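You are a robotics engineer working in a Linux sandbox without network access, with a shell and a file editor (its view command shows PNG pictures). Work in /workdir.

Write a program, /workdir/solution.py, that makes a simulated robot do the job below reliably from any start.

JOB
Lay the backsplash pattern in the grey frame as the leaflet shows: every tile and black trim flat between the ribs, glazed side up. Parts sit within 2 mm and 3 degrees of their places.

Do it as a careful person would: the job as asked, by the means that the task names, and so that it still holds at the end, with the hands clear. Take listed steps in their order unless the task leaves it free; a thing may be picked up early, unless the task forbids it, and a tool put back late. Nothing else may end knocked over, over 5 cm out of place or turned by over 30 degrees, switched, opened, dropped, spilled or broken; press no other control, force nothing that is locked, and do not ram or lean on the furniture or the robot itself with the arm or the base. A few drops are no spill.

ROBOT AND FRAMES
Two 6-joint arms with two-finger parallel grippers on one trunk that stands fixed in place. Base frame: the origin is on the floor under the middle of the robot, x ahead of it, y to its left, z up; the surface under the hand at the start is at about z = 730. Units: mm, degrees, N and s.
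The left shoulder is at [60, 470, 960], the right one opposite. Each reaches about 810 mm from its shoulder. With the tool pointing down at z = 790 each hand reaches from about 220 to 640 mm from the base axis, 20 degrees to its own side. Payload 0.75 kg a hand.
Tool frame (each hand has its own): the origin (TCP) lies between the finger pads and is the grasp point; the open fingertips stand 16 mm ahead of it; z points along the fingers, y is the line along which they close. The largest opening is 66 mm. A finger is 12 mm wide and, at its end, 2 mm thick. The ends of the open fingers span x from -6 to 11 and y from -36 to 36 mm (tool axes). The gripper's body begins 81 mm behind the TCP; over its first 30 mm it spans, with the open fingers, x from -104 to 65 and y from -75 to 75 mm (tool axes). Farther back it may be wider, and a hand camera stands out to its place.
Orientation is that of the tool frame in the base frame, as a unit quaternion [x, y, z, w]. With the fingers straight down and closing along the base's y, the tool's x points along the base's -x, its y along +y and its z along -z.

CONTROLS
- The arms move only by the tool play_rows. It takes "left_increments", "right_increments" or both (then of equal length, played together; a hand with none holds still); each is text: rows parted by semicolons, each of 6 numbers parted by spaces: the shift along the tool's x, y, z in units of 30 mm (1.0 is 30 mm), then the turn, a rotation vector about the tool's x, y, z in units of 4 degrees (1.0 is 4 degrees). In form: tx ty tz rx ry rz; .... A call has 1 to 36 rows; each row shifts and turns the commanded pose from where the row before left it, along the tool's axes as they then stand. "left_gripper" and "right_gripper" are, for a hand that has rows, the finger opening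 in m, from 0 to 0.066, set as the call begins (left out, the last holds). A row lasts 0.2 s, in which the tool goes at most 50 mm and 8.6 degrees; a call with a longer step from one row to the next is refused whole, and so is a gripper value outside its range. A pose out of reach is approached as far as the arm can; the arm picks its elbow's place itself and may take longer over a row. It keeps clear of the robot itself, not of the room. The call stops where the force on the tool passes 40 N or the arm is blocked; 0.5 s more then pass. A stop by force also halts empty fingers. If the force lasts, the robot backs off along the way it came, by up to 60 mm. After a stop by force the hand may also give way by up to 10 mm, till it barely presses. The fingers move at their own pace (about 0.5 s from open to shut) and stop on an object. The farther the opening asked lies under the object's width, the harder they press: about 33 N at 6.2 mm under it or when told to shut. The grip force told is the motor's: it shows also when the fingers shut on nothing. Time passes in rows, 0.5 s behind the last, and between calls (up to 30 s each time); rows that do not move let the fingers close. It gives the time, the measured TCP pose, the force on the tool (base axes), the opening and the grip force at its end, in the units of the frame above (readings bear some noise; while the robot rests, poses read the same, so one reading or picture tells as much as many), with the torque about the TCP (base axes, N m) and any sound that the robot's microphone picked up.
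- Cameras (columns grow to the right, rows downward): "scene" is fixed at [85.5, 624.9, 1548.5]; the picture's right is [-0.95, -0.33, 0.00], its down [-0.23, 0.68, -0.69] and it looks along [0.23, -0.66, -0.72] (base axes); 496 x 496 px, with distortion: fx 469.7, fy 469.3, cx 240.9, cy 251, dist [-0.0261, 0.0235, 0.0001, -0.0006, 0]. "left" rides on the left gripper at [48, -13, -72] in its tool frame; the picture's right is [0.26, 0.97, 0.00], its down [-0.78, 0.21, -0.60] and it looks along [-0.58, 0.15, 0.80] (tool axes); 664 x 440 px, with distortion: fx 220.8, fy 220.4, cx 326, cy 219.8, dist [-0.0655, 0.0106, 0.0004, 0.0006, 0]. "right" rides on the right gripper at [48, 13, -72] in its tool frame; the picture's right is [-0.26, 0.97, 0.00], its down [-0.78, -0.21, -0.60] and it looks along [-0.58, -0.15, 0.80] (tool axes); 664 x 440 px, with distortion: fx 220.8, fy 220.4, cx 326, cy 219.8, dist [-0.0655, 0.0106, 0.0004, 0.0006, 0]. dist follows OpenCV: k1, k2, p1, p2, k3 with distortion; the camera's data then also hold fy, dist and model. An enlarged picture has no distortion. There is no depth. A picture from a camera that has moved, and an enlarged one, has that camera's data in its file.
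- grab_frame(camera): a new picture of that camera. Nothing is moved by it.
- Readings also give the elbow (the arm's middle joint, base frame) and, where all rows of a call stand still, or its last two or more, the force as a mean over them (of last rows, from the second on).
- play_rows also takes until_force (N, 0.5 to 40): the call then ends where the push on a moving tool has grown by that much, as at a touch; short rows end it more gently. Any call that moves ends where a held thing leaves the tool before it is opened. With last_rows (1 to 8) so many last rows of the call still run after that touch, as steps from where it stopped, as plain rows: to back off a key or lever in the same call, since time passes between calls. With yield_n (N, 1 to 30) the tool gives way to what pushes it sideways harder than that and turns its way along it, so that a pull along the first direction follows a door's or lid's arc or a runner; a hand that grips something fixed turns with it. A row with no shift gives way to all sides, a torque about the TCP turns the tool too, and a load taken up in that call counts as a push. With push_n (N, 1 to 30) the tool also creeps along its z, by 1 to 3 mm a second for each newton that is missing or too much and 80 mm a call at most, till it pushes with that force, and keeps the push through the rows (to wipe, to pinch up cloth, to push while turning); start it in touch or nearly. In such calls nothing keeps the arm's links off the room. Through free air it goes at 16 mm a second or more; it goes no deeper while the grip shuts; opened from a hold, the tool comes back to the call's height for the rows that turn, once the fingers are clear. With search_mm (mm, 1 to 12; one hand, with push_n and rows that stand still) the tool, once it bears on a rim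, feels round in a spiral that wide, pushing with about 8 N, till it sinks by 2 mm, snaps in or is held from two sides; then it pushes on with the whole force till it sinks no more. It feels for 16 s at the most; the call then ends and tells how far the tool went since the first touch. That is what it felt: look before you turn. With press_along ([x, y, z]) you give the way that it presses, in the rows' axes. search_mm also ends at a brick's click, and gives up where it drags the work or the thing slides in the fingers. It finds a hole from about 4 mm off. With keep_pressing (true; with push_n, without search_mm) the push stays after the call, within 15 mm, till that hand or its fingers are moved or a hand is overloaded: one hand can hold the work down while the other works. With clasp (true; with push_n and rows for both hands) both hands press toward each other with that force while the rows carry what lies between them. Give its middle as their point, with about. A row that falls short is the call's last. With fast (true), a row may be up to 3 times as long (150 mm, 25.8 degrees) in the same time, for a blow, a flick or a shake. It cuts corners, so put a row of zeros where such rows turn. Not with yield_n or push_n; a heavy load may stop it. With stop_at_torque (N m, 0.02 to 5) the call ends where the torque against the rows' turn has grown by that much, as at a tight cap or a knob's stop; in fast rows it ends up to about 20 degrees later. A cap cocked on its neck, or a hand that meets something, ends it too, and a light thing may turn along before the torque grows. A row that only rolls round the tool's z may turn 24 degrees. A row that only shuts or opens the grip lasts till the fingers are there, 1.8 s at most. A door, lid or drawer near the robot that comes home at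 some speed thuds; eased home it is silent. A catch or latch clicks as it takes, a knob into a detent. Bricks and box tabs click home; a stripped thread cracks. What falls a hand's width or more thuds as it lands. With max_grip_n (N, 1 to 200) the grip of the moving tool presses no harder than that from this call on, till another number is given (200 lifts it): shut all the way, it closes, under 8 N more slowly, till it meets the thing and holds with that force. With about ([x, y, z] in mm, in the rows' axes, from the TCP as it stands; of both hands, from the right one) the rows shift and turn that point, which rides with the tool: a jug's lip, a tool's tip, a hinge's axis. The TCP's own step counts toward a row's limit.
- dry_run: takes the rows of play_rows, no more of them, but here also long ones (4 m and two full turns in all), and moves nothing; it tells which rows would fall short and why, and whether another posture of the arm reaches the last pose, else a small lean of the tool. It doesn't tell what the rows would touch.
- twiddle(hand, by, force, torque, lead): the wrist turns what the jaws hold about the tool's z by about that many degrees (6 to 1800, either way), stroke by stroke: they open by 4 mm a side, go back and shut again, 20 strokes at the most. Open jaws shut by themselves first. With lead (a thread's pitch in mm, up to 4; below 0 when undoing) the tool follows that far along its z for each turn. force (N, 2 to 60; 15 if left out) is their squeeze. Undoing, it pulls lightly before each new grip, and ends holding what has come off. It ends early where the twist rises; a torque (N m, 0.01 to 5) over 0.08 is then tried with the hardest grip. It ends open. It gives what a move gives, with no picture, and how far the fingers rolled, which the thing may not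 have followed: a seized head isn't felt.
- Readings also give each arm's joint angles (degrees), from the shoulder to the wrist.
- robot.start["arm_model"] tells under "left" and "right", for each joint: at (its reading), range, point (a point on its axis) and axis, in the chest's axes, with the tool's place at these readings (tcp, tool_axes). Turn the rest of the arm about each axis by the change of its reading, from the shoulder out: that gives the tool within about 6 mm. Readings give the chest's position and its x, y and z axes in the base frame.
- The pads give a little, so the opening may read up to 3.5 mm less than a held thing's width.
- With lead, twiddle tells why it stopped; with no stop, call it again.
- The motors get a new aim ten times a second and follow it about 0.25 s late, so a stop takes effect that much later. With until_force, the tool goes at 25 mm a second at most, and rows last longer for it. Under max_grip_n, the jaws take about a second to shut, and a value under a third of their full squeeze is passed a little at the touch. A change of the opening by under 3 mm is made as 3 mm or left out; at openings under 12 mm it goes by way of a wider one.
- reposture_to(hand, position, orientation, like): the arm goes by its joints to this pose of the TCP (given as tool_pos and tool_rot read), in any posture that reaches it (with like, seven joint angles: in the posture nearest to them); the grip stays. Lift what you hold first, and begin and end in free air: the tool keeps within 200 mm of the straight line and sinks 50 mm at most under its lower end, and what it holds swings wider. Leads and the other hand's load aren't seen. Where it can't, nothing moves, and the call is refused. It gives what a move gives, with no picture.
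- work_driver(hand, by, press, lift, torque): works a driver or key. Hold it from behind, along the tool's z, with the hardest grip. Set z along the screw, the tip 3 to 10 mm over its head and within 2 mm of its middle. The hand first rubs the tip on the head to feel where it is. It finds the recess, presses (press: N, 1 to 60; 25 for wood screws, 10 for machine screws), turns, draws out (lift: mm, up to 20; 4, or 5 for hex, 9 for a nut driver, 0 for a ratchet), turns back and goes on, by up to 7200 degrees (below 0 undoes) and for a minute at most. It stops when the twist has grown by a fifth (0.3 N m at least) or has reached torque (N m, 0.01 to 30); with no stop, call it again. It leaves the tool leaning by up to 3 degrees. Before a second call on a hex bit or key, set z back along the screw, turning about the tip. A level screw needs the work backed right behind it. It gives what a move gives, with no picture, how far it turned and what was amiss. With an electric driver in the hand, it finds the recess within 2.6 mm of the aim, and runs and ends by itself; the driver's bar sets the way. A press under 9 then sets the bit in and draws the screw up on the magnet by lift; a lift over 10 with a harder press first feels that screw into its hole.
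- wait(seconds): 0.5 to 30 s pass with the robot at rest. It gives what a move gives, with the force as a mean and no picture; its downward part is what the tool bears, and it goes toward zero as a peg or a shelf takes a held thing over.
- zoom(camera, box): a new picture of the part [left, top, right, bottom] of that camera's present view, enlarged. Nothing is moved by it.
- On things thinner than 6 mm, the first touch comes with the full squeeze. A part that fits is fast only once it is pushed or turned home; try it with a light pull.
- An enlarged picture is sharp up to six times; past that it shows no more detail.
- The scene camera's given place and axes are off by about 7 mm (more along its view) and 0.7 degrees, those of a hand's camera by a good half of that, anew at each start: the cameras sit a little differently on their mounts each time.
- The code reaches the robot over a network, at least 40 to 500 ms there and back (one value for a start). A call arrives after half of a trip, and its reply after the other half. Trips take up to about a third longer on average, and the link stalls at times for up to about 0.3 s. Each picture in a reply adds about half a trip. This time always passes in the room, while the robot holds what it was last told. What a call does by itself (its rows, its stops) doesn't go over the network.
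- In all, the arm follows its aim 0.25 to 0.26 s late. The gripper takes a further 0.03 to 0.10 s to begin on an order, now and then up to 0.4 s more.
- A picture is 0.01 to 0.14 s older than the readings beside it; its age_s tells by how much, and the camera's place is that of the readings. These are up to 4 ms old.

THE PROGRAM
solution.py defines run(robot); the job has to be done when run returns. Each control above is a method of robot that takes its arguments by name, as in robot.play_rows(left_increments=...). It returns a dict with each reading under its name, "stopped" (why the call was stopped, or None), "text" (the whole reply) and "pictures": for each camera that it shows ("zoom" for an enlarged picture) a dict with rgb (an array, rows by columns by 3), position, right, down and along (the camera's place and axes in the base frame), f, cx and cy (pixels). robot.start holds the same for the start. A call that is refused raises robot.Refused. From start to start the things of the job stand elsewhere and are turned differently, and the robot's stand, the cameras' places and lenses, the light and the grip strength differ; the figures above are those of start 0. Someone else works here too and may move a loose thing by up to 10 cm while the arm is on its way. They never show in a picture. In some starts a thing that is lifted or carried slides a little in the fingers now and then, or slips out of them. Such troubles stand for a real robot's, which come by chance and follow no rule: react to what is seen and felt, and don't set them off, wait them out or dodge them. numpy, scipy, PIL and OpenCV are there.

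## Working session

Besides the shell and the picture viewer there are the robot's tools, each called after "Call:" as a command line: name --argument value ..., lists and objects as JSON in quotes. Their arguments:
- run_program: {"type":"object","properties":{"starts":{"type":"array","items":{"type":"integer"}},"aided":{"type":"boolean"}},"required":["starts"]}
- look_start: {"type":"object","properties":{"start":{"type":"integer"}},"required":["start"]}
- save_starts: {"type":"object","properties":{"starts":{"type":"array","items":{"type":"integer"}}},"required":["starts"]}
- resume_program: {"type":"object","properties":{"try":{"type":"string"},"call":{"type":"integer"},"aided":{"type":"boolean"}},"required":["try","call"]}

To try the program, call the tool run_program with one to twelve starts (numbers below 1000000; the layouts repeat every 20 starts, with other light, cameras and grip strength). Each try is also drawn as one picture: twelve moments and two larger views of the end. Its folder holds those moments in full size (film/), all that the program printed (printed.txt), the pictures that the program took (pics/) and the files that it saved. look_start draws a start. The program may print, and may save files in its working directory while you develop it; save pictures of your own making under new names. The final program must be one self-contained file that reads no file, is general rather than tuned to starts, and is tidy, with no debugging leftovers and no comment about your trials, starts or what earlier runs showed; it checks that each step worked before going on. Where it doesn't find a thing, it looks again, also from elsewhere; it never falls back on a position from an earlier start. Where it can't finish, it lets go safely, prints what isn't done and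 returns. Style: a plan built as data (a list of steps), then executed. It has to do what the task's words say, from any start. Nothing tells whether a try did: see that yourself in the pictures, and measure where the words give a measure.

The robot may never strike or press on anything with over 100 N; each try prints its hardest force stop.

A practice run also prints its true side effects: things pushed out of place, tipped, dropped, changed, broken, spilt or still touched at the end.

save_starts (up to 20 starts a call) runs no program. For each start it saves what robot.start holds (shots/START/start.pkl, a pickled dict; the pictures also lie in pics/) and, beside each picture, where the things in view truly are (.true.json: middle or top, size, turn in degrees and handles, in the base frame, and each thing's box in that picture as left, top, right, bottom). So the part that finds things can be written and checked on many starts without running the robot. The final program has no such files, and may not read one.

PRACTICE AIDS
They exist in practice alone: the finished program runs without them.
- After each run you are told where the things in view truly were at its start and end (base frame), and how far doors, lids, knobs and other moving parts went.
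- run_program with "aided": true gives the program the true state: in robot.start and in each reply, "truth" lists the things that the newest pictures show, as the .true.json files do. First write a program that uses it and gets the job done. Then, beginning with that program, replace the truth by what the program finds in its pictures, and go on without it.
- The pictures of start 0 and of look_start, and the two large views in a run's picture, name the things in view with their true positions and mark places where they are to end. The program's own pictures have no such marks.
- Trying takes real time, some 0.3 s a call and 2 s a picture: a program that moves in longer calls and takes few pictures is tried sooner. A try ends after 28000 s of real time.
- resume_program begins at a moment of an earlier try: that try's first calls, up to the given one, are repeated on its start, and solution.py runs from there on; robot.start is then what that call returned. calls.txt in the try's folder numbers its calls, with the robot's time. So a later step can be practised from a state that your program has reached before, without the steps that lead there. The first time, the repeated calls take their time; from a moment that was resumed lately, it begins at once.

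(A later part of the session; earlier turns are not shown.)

```bash
cd /workdir/dev; cat src/00_head.py src/15_job.py src/45_parts.py
```

```text
"""Lays the leaflet's backsplash pattern in the grey frame, with two arms and their hand cameras.

Units are mm and degrees. Poses are 4 x 4 matrices, in the base frame unless their name says otherwise.
"""
import itertools
from collections import Counter
from contextlib import suppress
from copy import copy
from dataclasses import dataclass, replace
from functools import cached_property

import cv2
import numpy as np
from numpy.linalg import inv, norm
from scipy.linalg import block_diag
from scipy.ndimage import gaussian_filter1d
from scipy.spatial.transform import Rotation


# ---------------------------------------------------------------- the job

BOARD_Z, FLOOR_Z = 742.0, 754.0
# How far the board reaches from the frame's middle: toward the robot, away from it, and to either side.
BOARD_BEHIND, BOARD_AHEAD, BOARD_ASIDE = 260.0, 135.0, 520.0
RIB_HEIGHT, GRID, PLAY = 5.0, 48.0, 1.25
FRAME_SIZE, OUTER_RIBS = (242.0, 338.0), (226.0, 322.0)
SIZES = {"square": (45.0, 45.0, 12.0), "long": (93.0, 45.0, 12.0),
         "short trim": (189.0, 14.0, 20.0), "long trim": (319.0, 14.0, 20.0)}
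# For each glaze, and the bare clay under it: the mix of red, green, blue, colourfulness and saturation in which it
# stands out, and the limits that tell it from the others. These are logarithms, against the frame's grey: red over
# blue, green over both, and lightness.
GLAZES = {"blue": ((-0.8, -0.2, 1.0, 0.0, 0), ((-9, -0.38), (-0.3, 0.12), (-9, 9))),
          "green": ((-0.8, 1.0, -0.2, 0.0, 0), ((-0.6, 0.25), (0.16, 9), (-9, 9))),
          "yellow": ((0.4, 0.6, -1.0, 0.0, 0), ((0.5, 9), (0.16, 9), (-9, 9))),
          "white": ((0.1, 0.2, 0.2, -0.5, 0), ((-0.3, 0.19), (-0.12, 0.12), (0.12, 9))),
          "shaded white": ((0.1, 0.2, 0.2, -0.5, 0), ((-0.3, 0.19), (-0.12, 0.12), (-0.16, 9))),
          "black": ((-0.15, -0.15, -0.1, 0.0, -200), ((-0.4, 0.2), (-0.15, 0.13), (-9, -0.5))),
          "clay": ((2.0, -2.8, 0.7, 0.0, 0), ((0.46, 9), (-0.4, 0.008), (-1.2, 9)))}


@dataclass(frozen=True)
class Place:
    """Where a part belongs: its middle and heading in the frame (x away from the robot, y to its left)."""
    name: str
    colour: str
    shape: str
    x: float
    y: float
    yaw: float = 0.0

    @property
    def kind(self):
        return self.colour, self.shape

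    @property
    def pose(self):
        return motion(self.x, self.y, SIZES[self.shape][2], rz=self.yaw)


def tile_place(colour, rows, columns):
    """Rows count from the frame's far side, columns from its left."""
    shape = "square" if len(rows) == len(columns) else "long"
    return Place(f"{colour} {shape} tile at row {rows[0] + 1}, column {columns[0] + 1}", colour, shape,
                 (1.5 - np.mean(rows)) * GRID, (2.5 - np.mean(columns)) * GRID, 90.0 * (len(columns) - 1))


# The leaflet's steps. Within a step the order leaves every tile one free side for a finger.
LEAFLET = [
    [tile_place(colour, (0,), (column,))
     for column, colour in enumerate(("blue", "white", "blue", "blue", "white", "blue"))],
    [tile_place("green", (1, 2), (2,)), tile_place("white", (1,), (0, 1)), tile_place("yellow", (2,), (1,)),
     tile_place("green", (2, 3), (0,)), tile_place("white", (3,), (1, 2))],
    [tile_place("white", (1,), (3, 4)), tile_place("green", (2, 3), (3,)), tile_place("yellow", (2,), (4,)),
     tile_place("green", (1, 2), (5,)), tile_place("white", (3,), (4, 5))],
    [Place("far trim", "black", "long trim", 104.5, 0.0, 90.0),
     Place("left trim", "black", "short trim", 0.0, 152.5), Place("right trim", "black", "short trim", 0.0, -152.5),
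     Place("near trim", "black", "long trim", -104.5, 0.0, 90.0)],
]

PLACES = list(itertools.chain(*LEAFLET))


@dataclass(eq=False)
class Part:
    """A tile or trim. Its pose has the origin in the middle of the upper face and x along the long side. A trim that
    has fallen over has its glaze toward y (fallen is 1) or away from it (-1); a fallen tile has it underneath. A stray
    part has left the spot where it lay at first. A laid part has a place, and a seat: its pose in the frame."""
    colour: str
    shape: str
    pose: np.ndarray
    fallen: int = 0
    stray: bool = False
    place: Place = None
    seat: np.ndarray = None

    @property
    def kind(self):
        return self.colour, self.shape

    @property
    def face(self):
        return "clay" if self.fallen else self.colour

    @property
    def size(self):
        length, width, height = SIZES[self.shape]
        return np.array((length, height, width) if self.fallen and self.is_trim else (length, width, height))

    @property
    def is_trim(self):
        return "trim" in self.shape

    @property
    def turns(self):
        """The turns after which it has the same outline."""
        return (0, 90, 180, 270) if self.shape == "square" else (0, 180)

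    @property
    def view_yaws(self):
        """The hand's yaws for a picture of all of it: a trim lies across the picture."""
        return [wrap(heading(self.pose) + turn) for turn in (90, -90)] if self.is_trim else [0]

    def contains(self, points, grow=0.0):
        inside = apply(inv(self.pose), points) + (0, 0, self.size[2] / 2)
        return np.all(np.abs(inside) < self.size / 2 + grow, axis=-1)

    def spans(self, points, grow=0.0):
        """Which of the points lie above or below it."""
        return np.all(np.abs(apply(inv(self.pose), points)[..., :2]) < self.size[:2] / 2 + grow, axis=-1)

    def blocks(self, eye, points):
        """Which of the points it hides from the eye."""
        start, ends = (apply(inv(self.pose), p) + (0, 0, self.size[2] / 2) for p in (eye, points))
        half = self.size / 2 + (2.0, 2.0, 0.3)
        crossings = (np.array([-half, half])[:, None] - start) / (ends - start + 1e-9)
        return crossings.min(0).max(1) < np.minimum(crossings.max(0).min(1), 1.0)

    def corners(self, grow=0.0):
        length, width = self.size[:2] / 2 + grow
        return box_corners((-length, length), (-width, width), (0, -self.size[2]))

    def grid(self, grow=0.0, z=0.0):
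        """Points all over its upper face, or a level parallel to it."""
        return box_corners(*(np.linspace(-half, half, int(half / 4) + 2) for half in self.size[:2] / 2 + grow), (z,))

    def solid(self, view, grow=2.0):
        """Its corners in the camera's frame."""
        return apply(view.from_base @ self.pose, self.corners(grow))

    def nearest_turn(self, pose):
        """That turn of the pose which is nearest to its own."""
        turned = (pose @ motion(rz=turn) for turn in self.turns)
        return min(turned, key=lambda pose: abs(heading(inv(pose) @ self.pose)))

    def offsets_from(self, pose):
        """How far its upper corners lie from where they would at that pose: along, across and in height."""
        corners = self.corners()[::2]
        return apply(inv(self.nearest_turn(pose)) @ self.pose, corners) - corners


GLAZE_DEPTH, GLAZE_RADIUS, GLAZE_INSET, CLAY_INSET = 2.7, 1.5, 0.1, 0.8
# Lightnesses at which black glaze may part from the shadows beside it.
SHADOW_LEVELS = (-0.7, -0.9)


def outline(part, eye):
    """Points on the outline of the rounded glaze, or of a fallen part's clay, as seen from this point, and the
    outline's directions."""
    points, directions = sample_lines(rectangle(*part.size[:2]), 3.0 if part.is_trim else 2.0, 2.5, 14)
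    outward, up = np.cross(directions, (0, 0, 1)), np.array([0.0, 0.0, 1.0])
    facing = (((eye - points) * outward).sum(1) > 0)[:, None]
    if part.fallen and not part.is_trim:
        return points - CLAY_INSET * outward - facing * (part.size[2] - GLAZE_DEPTH) * up, directions
    if part.fallen:
        glazed = outward[:, 1:2] * part.fallen > 0.5
        return points - np.where(glazed, GLAZE_DEPTH * outward, facing * part.size[2] * up), directions
    centres = points - GLAZE_RADIUS * (outward + up)
    across = np.cross(directions, eye - centres)
    across /= norm(across, axis=1)[:, None]
    return np.where(facing, points - GLAZE_DEPTH * up - GLAZE_INSET * outward,
                    centres + GLAZE_RADIUS * across), directions


def glaze_response(profiles):
    """A drop in contrast with the glaze just inside it and, preferably, none outside."""
    contrast, likeness = np.moveaxis(profiles, -1, 0)
    inside = np.max([np.roll(likeness, k, axis=1) for k in (3, 4, 5, 6)], 0)
    outside = np.min([np.roll(likeness, -k, axis=1) for k in (3, 4, 5, 6)], 0)
    return -gaussian_filter1d(contrast, 1.6, axis=1, order=1) * inside * (1 - 0.5 * outside)


def visible_edges(part, eye):
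    """The part's edges as seen from this point: for each colour that they bound, points and directions. White glaze
    fades into the shade on a tile's side, and black into the shadow at a trim's ends: there the clay is taken."""
    points, directions = outline(part, eye)
    (length, width, height), side = part.size, int(np.sign(eye[1]))
    if part.face == "white":
        facing = (np.cross(directions, (0, 0, 1)) * (eye - points)).sum(1) > 0.003 * eye @ eye
        return [("shaded white" if part.place else "white", points[~facing], directions[~facing]),
                ("clay", points[facing], -directions[facing])]
    if part.face != "black" or abs(eye[1]) < 0.27 * eye[2] + width / 2:
        return [(part.face, points, directions)]
    levels = -GLAZE_DEPTH, RIB_HEIGHT - height
    ends = [[(end * (length / 2 - CLAY_INSET), side * width / 2, z) for z in levels[::end * side]]
            for end in (1, -1) if end * eye[0] < length / 2]
    lengthwise = np.abs(directions[:, 0]) > 0.5
    return [("black", points[lengthwise], directions[lengthwise]), ("clay", *sample_lines(ends, 0.7, 2.0))]


def part_edges(view, part, pose, hidden, others=(), into=np.eye(4)):
    """The edges of a part at about this pose in the camera, as those of a model in which it has the pose into."""
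    camera = inv(view.from_base)
    for colour, points, directions in visible_edges(part, inv(pose)[:3, 3]):
        in_base, shown = apply(camera @ pose, points), np.ones(len(points), bool)
        for other in others:
            if other is not part:
                shown &= ~other.blocks(camera[:3, 3], in_base)
        yield Edges(apply(into, points[shown]), directions[shown] @ into[:3, :3].T, view.glaze(colour),
                    glaze_response, hidden)


def fit_part(view, part, pose, prior, others):
    """The part's pose in the camera, from a guess with this covariance. Against others of its colour it has no edge,
    except where it lies on them and shows its side."""
    alike, eye = [other for other in others if other.face == part.face], inv(pose)[:3, 3]
    beside = [other for other in alike if other.pose[2, 3] > part.pose[2, 3] - 6]
    plain = cv2.erode(np.uint8(view.glaze(part.face)[..., 1] > 0.5), np.ones((7, 7), np.uint8)) > 0
    behind, near = (view.covered([other.solid(view, 0.0) for other in group], margin=1) for group in (alike, beside))
    hidden = behind & plain | near | view.covered()
    points, directions = (values[::2] for values in outline(part, eye))
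    outward = np.cross(directions, eye - points) * 2.5 / view.focal
    glaze = (view.glaze(part.face)[..., 1] - 0.5) * ~hidden
    rim = np.vstack([points - outward, points + outward]), np.repeat([1.0, -0.8], len(points))
    stages = [(width, [(blurred(glaze, blur), *rim)]) for width, blur in ((1, 5), (0.5, 3), (0.25, 2), (0.1, 1.5))]
    fits = []
    for start, first_reaches in ((pose, (5, 4)), (search(view, pose, prior, stages, count=400), (10, 6))):
        for reaches in (first_reaches, (4, 3, 2)):
            edges = list(part_edges(view, part, start, hidden, others))
            fit = fit_edges(view, start, prior, edges, reaches, pose, swell=0.7 if part.is_trim else 0.01)
            start = fit.pose
        fits.append(fit)
    return max(fits, key=lambda fit: fit.agreeing)


def likeness_along(view, part, pose, colour, y, z=0.0):
    """How like this colour the picture is along a line that runs the length of the part."""
    line = np.linspace((-0.45 * part.size[0], y, z), (0.45 * part.size[0], y, z), 30)
    return view.at(view.glaze(colour)[..., 1], view.project(apply(pose, line))).mean()


def locate(view, part, doubt, others, from_base):
    """Corrects a part's pose by a picture, and finds out on which side a fallen trim has its glaze. Returns the
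    fit, or None if the part is not there."""
    options = []
    for side in (1, -1) if part.fallen and part.is_trim else (part.fallen,):
        fit = fit_part(view, replace(part, fallen=side), from_base @ part.pose, doubt, others)
        line = (part.colour, side * (part.size[1] - GLAZE_DEPTH) / 2) if part.is_trim else (part.face, 0.0)
        glaze = likeness_along(view, part, fit.pose, *line)
        options.append((fit.support + 2 * glaze, fit, side, glaze))
    _, fit, side, glaze = max(options, key=first)
    say("locate", part.shape, [(round(a, 2), f.agreeing, f.visible, s) for a, f, s, _ in options], twist(inv(from_base @ part.pose) @ fit.pose))  # DEV
    if fit.support < 0.6 or fit.agreeing < 25 or glaze < 0.2 and norm(fit.pose[:3, 3]) < 230:
        return None
    part.pose, part.fallen = inv(from_base) @ fit.pose, side
    return fit


def bed(part, frame, others):
    """Puts a guessed part level on what lies under it. Returns the doubt about that pose."""
    spots = apply(part.pose, part.grid(-2))
    on_frame = frame[2, 3] + RIB_HEIGHT * (np.arange(len(spots)) % 2)
    levels = np.where(over_frame(frame, spots), on_frame, BOARD_Z)
    for other in others:
        levels = np.where(other.spans(spots, 1.5), np.maximum(levels, other.pose[2, 3]), levels)
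    span = np.ptp(levels)
    part.pose = motion(*part.pose[:2, 3], levels.max() - span / 3 + part.size[2], rz=heading(part.pose))
    pitch, roll = 0.15 + 0.6 * np.degrees(span / part.size[:2])
    return spread(25 if part.is_trim and part.stray else 5, 5, 0.5 + span / 3, 0.1 if part.is_trim else roll, pitch, 4)


def guesses(view, blank, frame, board, known):
    """Parts like the blank that could explain patches of its colour in this picture which no known part does. All
    parts show clay, but only on their sides. A tile that lies on its own colour gives itself away by its side, which
    is a blemish on the tiles under it."""
    camera, (length, width, _) = inv(view.from_base), blank.size
    fringe = cv2.dilate(view.covered().astype(np.uint8), np.ones((5, 5), np.uint8)) > 0
    alike = [part for part in known if blank.face in (part.face, "clay")]
    faces = view.covered([part.solid(view, 2.5 if blank.fallen else -3.0)[::2]
                          for part in alike if part.place and not part.is_trim], margin=0)
    explained = view.covered([part.solid(view) for part in alike]) & ~(faces & (blank.face == "clay"))
    like = view.glaze(blank.face)[..., 1] > 0.5
    upright_tile = not (blank.is_trim or blank.fallen)
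    patches, blemishes = opened(like & ~explained, 3), opened(faces & ~like & ~fringe & upright_tile, 2)
    scores = np.where(patches, 1.0, np.where(explained & (like | blank.is_trim), 0.0, -1.0))
    masks = [opened(patches & (view.hues[..., 2] < level), 3) for level in SHADOW_LEVELS if blank.face == "black"]
    for pixels in itertools.chain(*map(contours, [patches | blemishes, *masks])):
        rays = np.c_[(pixels - view.centre) / view.focal, np.ones(len(pixels))] @ camera[:3, :3].T
        cut_off = view.at(fringe, pixels).any() and not (blank.stray and blank.is_trim)
        if len(pixels) < 30 or cut_off or rays[:, 2].max() > -0.4:
            continue
        part = replace(blank, pose=motion(z=FLOOR_Z))
        for _ in range(2):
            rim = (camera[:2, 3] + rays[:, :2] * (part.pose[2, 3] - camera[2, 3]) / rays[:, 2:]).astype(np.float32)
            middle, sides, yaw = cv2.minAreaRect(rim)
            part.pose = motion(*middle, part.pose[2, 3], rz=yaw + 90 * (sides[0] < sides[1]))
            bed(part, frame, known)
        share = cv2.contourArea(rim) / (length * width)
        least, most = 0.03 if upright_tile else 0.2, 2.0 if blank.fallen else 1.4
        if (not least < share < most or max(sides) > 1.15 * np.hypot(length, width)
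                or not (on_board(board, part.pose[:3, 3]) or over_frame(frame, part.pose[:3, 3]))):
            continue
        if share < 0.8 or max(sides) < 0.92 * length:
            flanks = sample_lines(rectangle(length, width, -6.0), 3.0, 1.0)[0]
            stages = [(narrow, [(blurred(scores, 0.5 + 2 * narrow), part.grid(-2), 1.0),
                                (blurred(blemishes, 0.5 + 3 * narrow), flanks, 1.0)]) for narrow in (1, 0.4, 0.15)]
            along, across, turn = (length / 4, width / 4, 2) if part.is_trim else (20, 20, 50)
            doubt = spread(along, across, 0.1, 0.1, 0.1, turn)
            part.pose = camera @ search(view, view.from_base @ part.pose, doubt, stages)
        yield part


def has_its_length(view, part, pose):
    """Whether a long trim shows more of its face than a short one has, or a short one is seen to end at both ends."""
    def seen(start, end, like):
        pixels = view.project(apply(pose, np.linspace((start, 0, 0), (end, 0, 0), 60)))
        return np.mean(((view.at(view.glaze(part.face)[..., 1], pixels) > 0.5) == like) & ~view.at(hidden, pixels))

    half, hidden = part.size[0] / 2, view.covered()
    if part.shape == "long trim":
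        return seen(-half, half, True) > 0.68
    return min(seen(end * (half + 10), end * (half + 55), False) for end in (1, -1)) > 0.3


def is_new(view, part, fit, frame, known):
    """Whether the fit shows a part that is not known yet. The frame's shaded rim, or the glaze of a trim that lies on
    its side, can pass for an upright trim: a true one has clay on its near side and none beyond it."""
    near, half_width = np.sign(inv(fit.pose)[1, 3]), part.size[1] / 2
    clay_beyond, clay_below = (likeness_along(view, part, fit.pose, "clay", *spot)
                               for spot in ((-near * (half_width + 6), 0), (near * half_width, -10)))
    underside = apply(part.pose, part.grid(-2, -part.size[2]))
    by_the_rim = part.stray and over_frame(frame, apply(part.pose, part.grid(15))).any()
    return (fit.support > 0.78 and fit.agreeing > 0.35 * len(outline(part, np.ones(3))[0])
            and np.mean(over_frame(frame, underside) & (underside[:, 2] < FLOOR_Z - 7)) < 0.1
            and not any(other.spans(apply(part.pose, part.grid()), 3).mean() > 0.75
                        for other in known if other.colour == part.colour)
            and (not part.is_trim or has_its_length(view, part, fit.pose))
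            and not (part.face == "black" and (clay_beyond > 0.5 or by_the_rim and clay_below < 0.3)))
```

```bash
cd /workdir/dev; cat src/60_cell.py; cat q113.py
```

```text
# ---------------------------------------------------------------- looking

FLOOR_SPOTS = box_corners(np.arange(-1.5, 2) * GRID, np.arange(-2.5, 3) * GRID, (0,))
# The views for the calibration: the arm, the point of the frame, the distance and the hand's yaw. The first comes
# again at the end, which shows whether the frame has stayed where it was.
CALIBRATION_VIEWS = [(side, (x, y * sign, 0), distance, yaw * sign) for side, sign in SIDES.items()
                     for x, y, distance, yaw in ((-40, 40, 200, -10), (-20, 70, 170, -70), (-60, 20, 150, 10))]
CALIBRATION_VIEWS += CALIBRATION_VIEWS[:1]
# Where the cameras look for loose parts, from the frame's middle: first the likely spots, then the whole board.
LIKELY_SPOTS = [(-110, 340), (-60, 250), (30, 330), (-170, -40), (-110, -340), (-60, -230), (10, -360)]
BOARD_SPOTS = list(itertools.product((-180, -60, 60), range(-420, 421, 105)))
# How far a seated part's corners may seem to be from their places: along, across and in height. A close look tells
# the height well, and what lies flat on the floor there is within the play of the ribs.
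AT_A_GLANCE, SEATED_TILE, SEATED_TRIM = (PLAY + 0.9, PLAY + 0.9, 2.4), (4.0, 4.0, 2.4), (10.0, 4.0, 2.8)


def seat_tolerance(part):
    return SEATED_TRIM if part.is_trim else SEATED_TILE


class Failure(Exception):
    """A step that did not work."""


class Cell:
    """The robot, and what it knows about the frame and the parts."""

    def __init__(self, robot):
        self.robot = robot
        self.arms = {side: Arm(robot, side) for side in SIDES}
        self.calibration = Calibration(self.arms)
        self.parts = []
        self.board = None

    @property
    def frame(self):
        return self.calibration.frame

    @property
    def laid(self):
        return [part for part in self.parts if part.place]

    @property
    def missing(self):
        return Counter(place.kind for place in PLACES) - Counter(part.kind for part in self.parts)

    def others(self, part):
        return [other for other in self.parts if other is not part]

    def look(self, arm, tag=""):
        view = View(arm, self.robot.grab_frame(camera=arm.side)["pictures"][arm.side])
        snap(self, arm, tag)  # DEV
        return view

    def travel(self, arm, goal, **options):
        stopped = arm.travel(goal, **options)
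        if stopped:
            raise Failure(f"the {arm.side} arm stopped on its way: {stopped}")

    def use(self, side):
        """This arm, with the other one out of its way. If that one is stopped, it tries again from higher up."""
        for other in self.arms.values():
            spot = parking(other.side)
            if other.side != side and norm((other.pose - spot)[:3, 3]) > 30 and other.travel(spot):
                self.travel(other, spot)
        return self.arms[side]

    def look_at(self, target, distance, yaws=(0,), side=None, slant=0):
        """A picture of this point, by the given or else the nearer arm; None if neither can get a view of it."""
        for arm in sorted(self.arms.values(), key=lambda arm: (arm.side != side, norm(target - shoulder(arm.side)))):
            pose = viewpoint(arm, target, distance, yaws, slant)
            if pose is not None and not self.use(arm.side).travel(pose, opening=FULL_OPENING):
                return self.look(arm, "at")
        return None

    def see_frame(self, view, doubt=0.0):
        """The frame's pose in this picture, which also corrects the calibration. None if the frame is not where
        it is expected, or not within about doubt of there."""
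        if view is None:
            return None
        pose, prior = self.calibration.expect(view)
        fit = fit_frame(view, pose, prior + spread(doubt, doubt, 0, 0, 0, doubt / 5), self.parts)
        say("frame", view.arm.side, fit.agreeing, fit.visible, "moved", twist(inv(pose) @ fit.pose))  # DEV
        surprise = np.abs(twist(inv(pose) @ fit.pose)[[0, 1, 5]])
        excess = (surprise - 3 * np.sqrt(np.diag(prior)[[0, 1, 5]])).max()
        tolerated = np.inf if doubt else 0 if norm(pose[:3, 3]) > 330 else 10 if fit.support > 0.8 else 3
        if fit.support < 0.65 or fit.agreeing < 60 or excess > tolerated:
            return None
        if excess > 0:
            self.calibration.loosen(norm(surprise[:2]), surprise[2])
        self.calibration.update(view, fit)
        for part in self.laid:
            part.pose = self.frame @ part.seat
        return inv(view.from_base) @ fit.pose

    def find_frame(self):
        """Searches for the frame from high above, in case it has been moved."""
        for spot in ((-20, 0, 0), (-20, 90, 0), (-20, -90, 0), (-100, 0, 0)):
            if self.see_frame(self.look_at(apply(self.frame, spot), 300), doubt=50) is not None:
                return
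        raise Failure("the frame is not to be found")

    def measure(self, view, frame, part, doubt):
        """Corrects a part's pose by a picture, against the frame's pose in it if that is known. Returns the doubt
        that is left, or None if the picture does not show the part."""
        correction = np.eye(4) if frame is None else frame @ inv(self.frame)
        fit = view and locate(view, part, doubt, self.others(part), view.from_base @ correction)
        if fit is None:
            return None
        view_error = spread(0.4, 0.4, 0.3, 0.1, 0.1, 0.1) * (1 if frame is not None else 16)
        return inv(inv(doubt) + fit.information / 4) + view_error

    def inspect(self, part, doubt, side=None, slants=(15, 50)):
        """Measures a part from close by, from above and aslant. Returns the doubt that is left."""
        left = None
        for slant in slants:
            view = self.look_at(part.pose[:3, 3], 120 + 0.22 * part.size[0], part.view_yaws, side, slant)
            now = self.measure(view, self.see_frame(view), part, doubt if left is None else left)
            left = left if now is None else now
        if left is None:
            raise Failure("the part is not where it should be")
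        return left

    def confirm_seat(self, part, place, doubt, tolerance):
        """Whether the part, as measured, lies flat in its place. If so, it counts as laid."""
        seat = part.nearest_turn(self.frame @ place.pose)
        say("SEAT", place.name, np.abs(part.offsets_from(seat)).max(0), twist(inv(seat) @ part.pose), np.sqrt(np.diag(doubt)), truth(self, part, place.pose))  # DEV
        if part.fallen or np.any(np.abs(part.offsets_from(seat)) > tolerance):
            return False
        error = twist(inv(seat) @ part.pose)
        x, y, *_, yaw = error - doubt[:, 2:5] @ np.linalg.solve(doubt[2:5, 2:5], error[2:5])
        part.pose = seat @ motion(*np.clip((x, y), -PLAY, PLAY), rz=yaw)
        part.place, part.seat = place, inv(self.frame) @ part.pose
        return True

    def check_seat(self, part, place, view=None, side=None, along=0.0):
        """Looks whether a part lies flat in its place; if it does not, the part's pose is known afterwards.
        A tile may be cleared by a picture at hand, the more readily if it has been seen flat there before. The part
        may be off by about so much along its length."""
        doubt = spread(3 + along, 3, 2.5, 0.1, 0.9, 1.2) if part.is_trim else spread(2 + along, 2, 2, 3, 3, 2)
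        glance = spread(1.5, 1.5, 0.5, 0.5, 0.4, 2) if part.place else doubt
        part.place = None
        frame, expected = self.see_frame(view), part.pose
        left = None if frame is None else self.measure(view, frame, part, glance)
        if left is not None and max(left[0, 0], left[1, 1]) < 2.5 and self.confirm_seat(part, place, left, AT_A_GLANCE):
            return True
        part.pose = expected
        left = self.inspect(part, doubt, side)
        return self.confirm_seat(part, place, left, seat_tolerance(part))

    def is_filled(self, place):
        """Whether a part is laid in this place. One that has slipped out of the fingers straight into it counts."""
        for part in self.parts:
            if part.kind == place.kind and not part.place:
                if np.all(np.abs(part.offsets_from(self.frame @ place.pose)) <= seat_tolerance(part)):
                    with suppress(Failure):
                        self.check_seat(part, place)
        return any(part.place == place for part in self.parts)

    def calibrate_by(self, side, spot, distance, yaw):
        view = self.look_at(apply(self.frame, spot), distance, (yaw,), side)
        seen = self.see_frame(view) is not None
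        if seen and view.arm.grey is None:
            floor = view.project(apply(view.from_base @ self.frame, FLOOR_SPOTS))
            view.arm.grey = np.median(view.at(view.rgb, floor[~view.at(view.covered(), floor)]), 0)
        return seen

    def calibrate(self):
        """Finds the frame, and from its ribs how the arms and their cameras truly stand."""
        views = [View(arm, self.robot.start["pictures"][side]) for side, arm in self.arms.items()]
        for arm, at_start in zip(self.arms.values(), views):
            arm.reposture(parking(arm.side))
            fits = [locate_fingers(view, level) for view in (at_start, self.look(arm)) for level in (85, 125)]
            arm.mount_error = twist(camera_mount(arm.side) @ max(fits, key=lambda fit: fit.support).pose)
            say("fingers", arm.mount_error, [round(fit.support, 2) for fit in fits])  # DEV
        seen = inv(views[0].from_base) @ fit_frame(views[0], *self.calibration.expect(views[0]), []).pose
        self.calibration.frame_state[:2] = seen[:2, 3]
        self.calibration.doubt_all(20)
        for _ in range(4):
            if all(self.calibrate_by(*view) for view in CALIBRATION_VIEWS):
                return self.locate_board(views[0])
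            self.calibration.doubt_all(20)
            self.find_frame()
        raise Failure("the views of the frame do not agree")

    def locate_board(self, first_view):
        """The board lies round the spot where the frame stood in the first picture; it may have been moved since."""
        fits = [fit_frame(first_view, first_view.from_base @ self.frame, spread(shift, shift, 2, 1, 1, shift / 6), [])
                for shift in (8, 50)]
        stood = inv(first_view.from_base) @ max(fits, key=lambda fit: fit.support).pose
        self.board = motion(*stood[:2, 3], FLOOR_Z)
        say("board", self.board[:2, 3], "frame", self.frame[:2, 3], [round(fit.support, 2) for fit in fits])  # DEV

    def discover(self, view, stray):
        """Takes note of those missing parts that lie in this picture: the ones that stand on the bare board or, after
        a close look, strays in any position."""
        for fallen, shape, colour in itertools.product(range(1 + stray), SIZES, GLAZES):
            blank = Part(colour, shape, None, fallen, stray)
            for part in guesses(view, blank, self.frame, self.board, self.parts) if blank.kind in self.missing else ():
                if part.kind not in self.missing:
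                    break
                doubt = bed(part, self.frame, self.parts)
                fit = locate(view, part, doubt, self.parts, view.from_base)
                on_bare_board = part.pose[2, 3] < BOARD_Z + part.size[2] + 3 and tilt(part.pose) < 3
                if fit and (stray or on_bare_board) and is_new(view, part, fit, self.frame, self.parts):
                    with suppress(Failure):
                        if stray:
                            self.inspect(part, doubt)
                        say("   found", part.colour, part.shape, part.fallen, twist(part.pose))  # DEV
                        self.parts.append(part)

    def survey(self, lost=None):
        """Looks over the board until every part is accounted for, first of all where this one was lost."""
        spots = [apply(self.frame, (*spot, 0)) for spot in LIKELY_SPOTS + BOARD_SPOTS]
        looks = []
        if lost:
            near = np.array([*lost.pose[:2, 3], FLOOR_Z])
            spots.sort(key=lambda spot: norm(spot - near))
            looks = [(near, distance, lost.view_yaws, None, slant) for distance, slant in ((240, 0), (300, 20))]
        for number, look in enumerate(looks + [(spot, 330, yaws) for yaws in ((0,), (90, -90)) for spot in spots]):
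            view = self.missing and self.look_at(*look)
            if view:
                self.discover(view, stray=bool(lost or self.laid) or number >= len(LIKELY_SPOTS))
        say("survey missing", dict(self.missing), len(self.parts))  # DEV

    def look_for(self, *parts):
        """Forgets where these parts were, and finds the frame and all that is missing anew."""
        self.parts = [part for part in self.parts if part not in parts]
        self.find_frame()
        self.survey(*parts[-1:])
from core import *
ims=[]
for st,spans in ((2094,((60,92,(483,109,771)),(390,427,(457,123,771)),(165,176,(456,-20,771)))),(2091,((58,68,(488,139,771)),(182,191,(419,-4,771))))):
  r=Run(44,st)
  for a,b,p in spans:
    for nt in r.notes:
        if a<nt['n']<b:
            v=r.view(nt);X=apply(v.from_base,[np.add(p,(dx,dy,0)) for dx in(-8,0,8) for dy in (-8,0,8)]);u=v.project(X)
            if v.at(v.covered(),u).any(): continue
            B=apply(v.from_base,[(x,y,742) for x in (380,450,520) for y in (-200,-130,215,240)]);ub=v.project(B);ub=ub[~v.at(v.covered(),ub)]
            print(st,nt['n'],nt['side'],np.median(v.at(v.hues,u),0).round(3)*100,np.median(v.at(v.rgb,u),0).round(),'like',v.at(v.glaze('clay')[...,1],u).mean().round(2),'board',np.median(v.at(v.hues,ub),0)*100 if len(ub) else '',nt['grey'])
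            if st==2094 and len(ims)<4: ims.append(bgr(v))
save(ims,2)
```

```bash
cd /workdir/dev; sed -n 1,140p src/30_view.py; python3 q113.py 2>&1 | cut -c1-220 | head -50
```

```text
# ---------------------------------------------------------------- pictures

# A finger, in the tool frame, with y counted from its pad: the tip's corners and the edges that start there.
TIP_NEAR, TIP_OUTER, TIP_FAR = np.array([[7.79, 0, 17.39], [7.67, 1.58, 17.78], [-2.06, -0.15, 17.04]])
EDGE_OUTER, EDGE_FAR = np.array([[0.195, 0.442, -1], [-0.368, 0.102, -1]])
FINGER_BULK = [
    np.array([TIP_NEAR, TIP_OUTER, TIP_FAR, TIP_OUTER + 66 * EDGE_OUTER, TIP_FAR + 75 * EDGE_FAR, (20, 5, -49)]),
    np.array([(x, y, z) for x, z in ((21, -41), (27, -46), (30, -53), (30, -80), (-20, -80), (-20, -52))
              for y in (4, 28)] + [(30, 45, -80), (-33, 45, -80)], float)]


def camera_mount(side):
    """The hand camera's nominal pose in the tool frame."""
    sign = SIDES[side]
    along, right = np.array([-0.5767, 0.1525 * sign, 0.8026]), np.array([0.2556 * sign, 0.9668, 0.0])
    return axes_pose((48.3, -12.8 * sign, -72.2), right, np.cross(along, right), along)


def axes_pose(position, *axes):
    pose = motion(*position)
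    pose[:3, :3] = Rotation.from_matrix(np.transpose(axes)).as_matrix()
    return pose


def on_finger(points, sign, opening):
    return (np.asarray(points) + (0, opening / 2, 0)) * (1, sign, 1)


def colour_planes(shades):
    red, green, blue = np.moveaxis(shades, -1, 0)
    return np.stack([red - blue, green - (red + blue) / 2, (red + green + blue) / 3], -1)


class View:
    """A hand camera's picture, freed of distortion, with the arm's state at that moment."""

    def __init__(self, arm, picture):
        self.arm, self.opening = arm, arm.opening
        given = axes_pose(picture["position"], picture["right"], picture["down"], picture["along"])
        self.joints = inverse(arm.side, given @ inv(camera_mount(arm.side)))
        self.focal, self.centre = picture["f"], np.array([picture["cx"], picture["cy"]])
        rgb = picture["rgb"].astype(np.float32)
        self.outside = np.ones(rgb.shape[:2], np.uint8)
        self.outside[3:-3, 3:-3] = 0
        if "dist" in picture:
            lens = np.array([[self.focal, 0, self.centre[0]], [0, picture["fy"], self.centre[1]], [0, 0, 1]])
            self.centre = self.centre + 30
            ideal = np.array([[self.focal, 0, self.centre[0]], [0, self.focal, self.centre[1]], [0, 0, 1]])
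            maps = cv2.initUndistortRectifyMap(lens, np.array(picture["dist"]), None, ideal,
                                               (rgb.shape[1] + 60, rgb.shape[0] + 60), cv2.CV_32FC1)
            rgb = cv2.remap(rgb, *maps, cv2.INTER_CUBIC, borderMode=cv2.BORDER_REPLICATE).clip(0, 255)
            self.outside = cv2.remap(self.outside, *maps, cv2.INTER_NEAREST, borderValue=1)
            self.outside[:, :3] = self.outside[:, -3:] = self.outside[:3] = self.outside[-3:] = 1
        self.rgb = rgb
        self.shades = np.log(rgb + 5)
        self.light = self.shades.mean(2)
        self.glazes = {}

    @property
    def from_tool(self):
        return inv(camera_mount(self.arm.side)) @ motion(*self.arm.mount_error)

    @property
    def from_base(self):
        return self.from_tool @ inv(forward(self.arm.side, self.joints + self.arm.offsets))

    def project(self, points):
        return points[..., :2] / np.maximum(points[..., 2:], 1.0) * self.focal + self.centre

    def at(self, image, pixels):
        rows = np.clip(pixels[..., 1] + 0.5, 0, image.shape[0] - 1).astype(int)
        return image[rows, np.clip(pixels[..., 0] + 0.5, 0, image.shape[1] - 1).astype(int)]

    @cached_property
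    def unclipped(self):
        """The picture, with what an overexposed camera cuts off as much lighter than grey as white glaze is."""
        cut_off = np.clip((blurred(self.rgb.min(2), 0.8) - 225) / 29, 0, 1)
        return np.maximum(self.rgb, cut_off[..., None] * np.float32(1.4 * self.arm.grey))

    @cached_property
    def hues(self):
        return colour_planes(blurred(np.log(self.unclipped + 5), 0.8) - np.float32(np.log(self.arm.grey + 5)))

    def brightened(self, points):
        """This view, made so much lighter that white glaze at these points counts as white even in the shade."""
        view, lightness = copy(self), np.median(self.at(self.hues, self.project(points))[:, 2])
        view.hues, view.glazes = self.hues + np.float32((0, 0, np.clip(0.33 - lightness, 0, 0.6))), {}
        return view

    def glaze(self, colour):
        """Two planes: one in which this glaze stands out, and how like the glaze each pixel is."""
        if colour not in self.glazes:
            mix, limits = map(np.float32, GLAZES[colour])
            inside = np.minimum(self.hues - limits[:, 0], limits[:, 1] - self.hues) / np.float32((0.1, 0.06, 0.15))
            balanced = self.unclipped * np.float32(140 / self.arm.grey)
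            red, green, blue = cv2.split(balanced)
            highest = np.maximum(np.maximum(red, green), blue)
            colourfulness = highest - np.minimum(np.minimum(red, green), blue)
            self.glazes[colour] = np.dstack([balanced @ mix[:3] + colourfulness * (mix[3] + mix[4] / (highest + 20)),
                                             np.clip(0.5 + np.minimum.reduce(cv2.split(inside)) / 2, 0, 1)])
        return self.glazes[colour]

    def covered(self, solids=(), margin=2):
        """The pixels that show the fingers or one of these convex solids (corners in the camera's frame)."""
        fingers = [apply(self.from_tool, on_finger(bulk, sign, self.opening))
                   for bulk in FINGER_BULK for sign in (1, -1)]
        mask = np.zeros_like(self.outside)
        for corners in fingers + list(solids):
            front, back = corners[corners[:, 2] > 5], corners[corners[:, 2] <= 5]
            cuts = [a + (b - a) * (a[2] - 5) / (a[2] - b[2]) for a in front for b in back]
            if len(front):
                outline = cv2.convexHull(np.round(self.project(np.array([*front, *cuts]))).astype(np.int32))
                cv2.fillConvexPoly(mask, outline, 1)
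        mask[int(self.centre[1] + 0.7 * self.focal):] = 1
        return (cv2.dilate(mask, np.ones((2 * margin + 1,) * 2, np.uint8)) | self.outside) > 0

    def profiles(self, image, pixels, normals, reach):
        """The image along each normal, in half pixels, averaged a little along the edge."""
        across = np.arange(-2 * reach, 2 * reach + 1)[:, None, None] / 2
        along, normals = np.array([-1.5, 0, 1.5])[:, None], normals[:, None, None]
        grid = pixels[:, None, None] + across * normals + along * normals[..., ::-1] * (-1, 1)
        grid = grid.astype(np.float32).reshape(len(pixels), -1, 2)
        values = cv2.remap(image, grid, None, cv2.INTER_CUBIC, borderMode=cv2.BORDER_REPLICATE)
        return values.reshape(len(pixels), -1, 3, *image.shape[2:]).mean(2)


@dataclass
class Edges:
    """Points on a model's edges, how such an edge shows in a picture, and how far the real ones may lie off."""
    points: np.ndarray
    directions: np.ndarray
    image: np.ndarray
    response: callable
    hidden: np.ndarray
    slop: float = 0.0

    def shown(self, view, pose):
        """The visible points, their pixels and the edges' normals there."""
        seen = apply(pose, self.points)
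2094 63 left [ 53.8   0.9 -12.7] [175. 131.  91.] like 0.49 board [ 39.51   1.93 -44.78] [152.14 148.26 137.86]
2094 65 left [ 54.5   0.7 -15.4] [170. 127.  88.] like 0.51 board [ 40.23   3.03 -29.78] [152.14 148.26 137.86]
2094 67 left [53.3  0.8 -0.3] [199. 149. 104.] like 0.5 board [ 39.71   2.62 -44.08] [152.14 148.26 137.86]
2094 69 left [ 54.3   0.9 -13.5] [175. 131.  90.] like 0.49 board [ 40.7    2.25 -48.99] [152.14 148.26 137.86]
2094 71 left [53.9  0.8 -9.8] [181. 134.  93.] like 0.5 board [ 40.25   2.05 -50.26] [152.14 148.26 137.86]
2094 73 left [53.9  0.8 -6.7] [187. 139.  96.] like 0.5 board [ 44.4    2.66 -40.73] [152.14 148.26 137.86]
2094 75 left [53.7  0.9 -7.5] [185. 138.  96.] like 0.49 board [ 40.33   1.9  -41.52] [152.14 148.26 137.86]
2094 77 left [ 53.7   0.9 -11.3] [178. 133.  92.] like 0.49 board [ 40.45   3.5  -27.18] [152.14 148.26 137.86]
2094 79 left [54.3  0.9 -5. ] [190. 141.  98.] like 0.5 board [ 41.6    2.85 -32.61] [152.14 148.26 137.86]
2094 83 left [54.   0.9 -9.6] [182. 135.  93.] like 0.5 board [ 41.23   2.58 -32.62] [152.14 148.26 137.86]
2094 86 right [ 64.8  -3.3 -26.5] [155. 105.  73.] like 0.84 board [ 39.46   1.11 -21.18] [144.11 142.4  134.93]
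2094 89 left [54.5  0.7 -7.2] [186. 138.  96.] like 0.51 board [ 29.2    2.08 -23.46] [152.14 148.26 137.86]
2094 91 left [ 55.9   0.6 -20.3] [163. 120.  82.] like 0.54 board [ 22.69   1.68 -52.  ] [152.14 148.26 137.86]
2094 392 left [53.2  1.  -9.8] [180. 135.  94.] like 0.48 board [ 39.78   2.79 -24.7 ] [152.14 148.26 137.86]
2094 394 left [52.6  0.9 -7.2] [184. 138.  97.] like 0.49 board [ 38.64   2.23 -34.42] [152.14 148.26 137.86]
2094 396 left [52.6  1.  -6. ] [187. 141.  98.] like 0.48 board [ 40.34   2.44 -38.97] [152.14 148.26 137.86]
2094 398 left [ 53.1   1.  -19. ] [164. 122.  85.] like 0.5 board [ 40.97   2.07 -56.48] [152.14 148.26 137.86]
2094 402 left [52.8  1.  -3.8] [191. 144. 100.] like 0.48 board [ 39.65   2.9  -18.69] [152.14 148.26 137.86]
2094 404 left [52.8  0.8 -4.4] [190. 142.  99.] like 0.5 board [ 40.6    2.99 -32.75] [152.14 148.26 137.86]
2094 406 left [52.9  0.8 -1.3] [197. 147. 103.] like 0.49 board [ 41.47   1.57 -38.79] [152.14 148.26 137.86]
2094 408 left [52.8  1.1 -6.8] [185. 139.  97.] like 0.48 board [ 41.19   3.15 -23.68] [152.14 148.26 137.86]
2094 412 left [52.8  1.  -7.9] [184. 138.  96.] like 0.48 board [ 40.21   3.48 -25.07] [152.14 148.26 137.86]
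2094 421 right [ 62.3  -2.6 -21.3] [161. 111.  79.] like 0.75 board [ 39.78   1.22 -30.72] [144.11 142.4  134.93]
2094 424 left [52.7  0.7 -6.1] [187. 140.  98.] like 0.51 board [ 39.94   2.86 -31.76] [152.14 148.26 137.86]
2094 426 left [54.6  0.6 -5.3] [191. 141.  98.] like 0.54 board [ 23.44   1.2  -31.07] [152.14 148.26 137.86]
2094 168 left [51.9  1.1 -5.7] [187. 141.  99.] like 0.47 board [ 40.79   2.23 -40.94] [152.14 148.26 137.86]
2094 171 right [57.4 -0.5 -4.2] [185. 136.  95.] like 0.6 board [ 39.11   0.59 -36.93] [144.11 142.4  134.93]
2094 173 right [58.3 -0.7 -5.5] [184. 134.  94.] like 0.65 board [  2.33  -1.11 -64.87] [144.11 142.4  134.93]
2094 175 right [ 63.6  -2.5 -24. ] [156. 108.  75.] like 0.76 board [ 10.8   -0.75 -82.59] [144.11 142.4  134.93]
2091 61 left [56.6 -1.7 -2.3] [200. 149. 111.] like 0.69 board [ -0.85  -0.5  -21.46] [152.07 154.2  153.11]
2091 63 left [ 56.5  -1.7 -10. ] [185. 138. 103.] like 0.7 board [  0.02  -0.24 -25.91] [152.07 154.2  153.11]
2091 65 left [ 56.6  -1.6 -10.1] [184. 138. 104.] like 0.7 board [ -2.34  -0.4  -24.87] [152.07 154.2  153.11]
2091 67 left [ 57.4  -2.1 -15.8] [174. 128.  96.] like 0.77 board [  1.01   0.19 -42.72] [152.07 154.2  153.11]
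2091 183 left [56.4 -1.6 -9. ] [186. 139. 104.] like 0.69 board [ -1.17  -0.55 -24.88] [152.07 154.2  153.11]
2091 186 right [ 64.2  -3.9 -16.5] [166. 114.  83.] like 0.88 board [  0.34   0.26 -15.63] [139.49 139.1  136.19]
2091 188 right [ 64.8  -3.9 -25.6] [153. 103.  75.] like 0.89 board [  3.33  -0.58 -36.51] [139.49 139.1  136.19]
2091 190 right [ 62.9  -3.5 -20.3] [157. 109.  79.] like 0.82 board [  1.27  -2.55 -71.28] [139.49 139.1  136.19]
```

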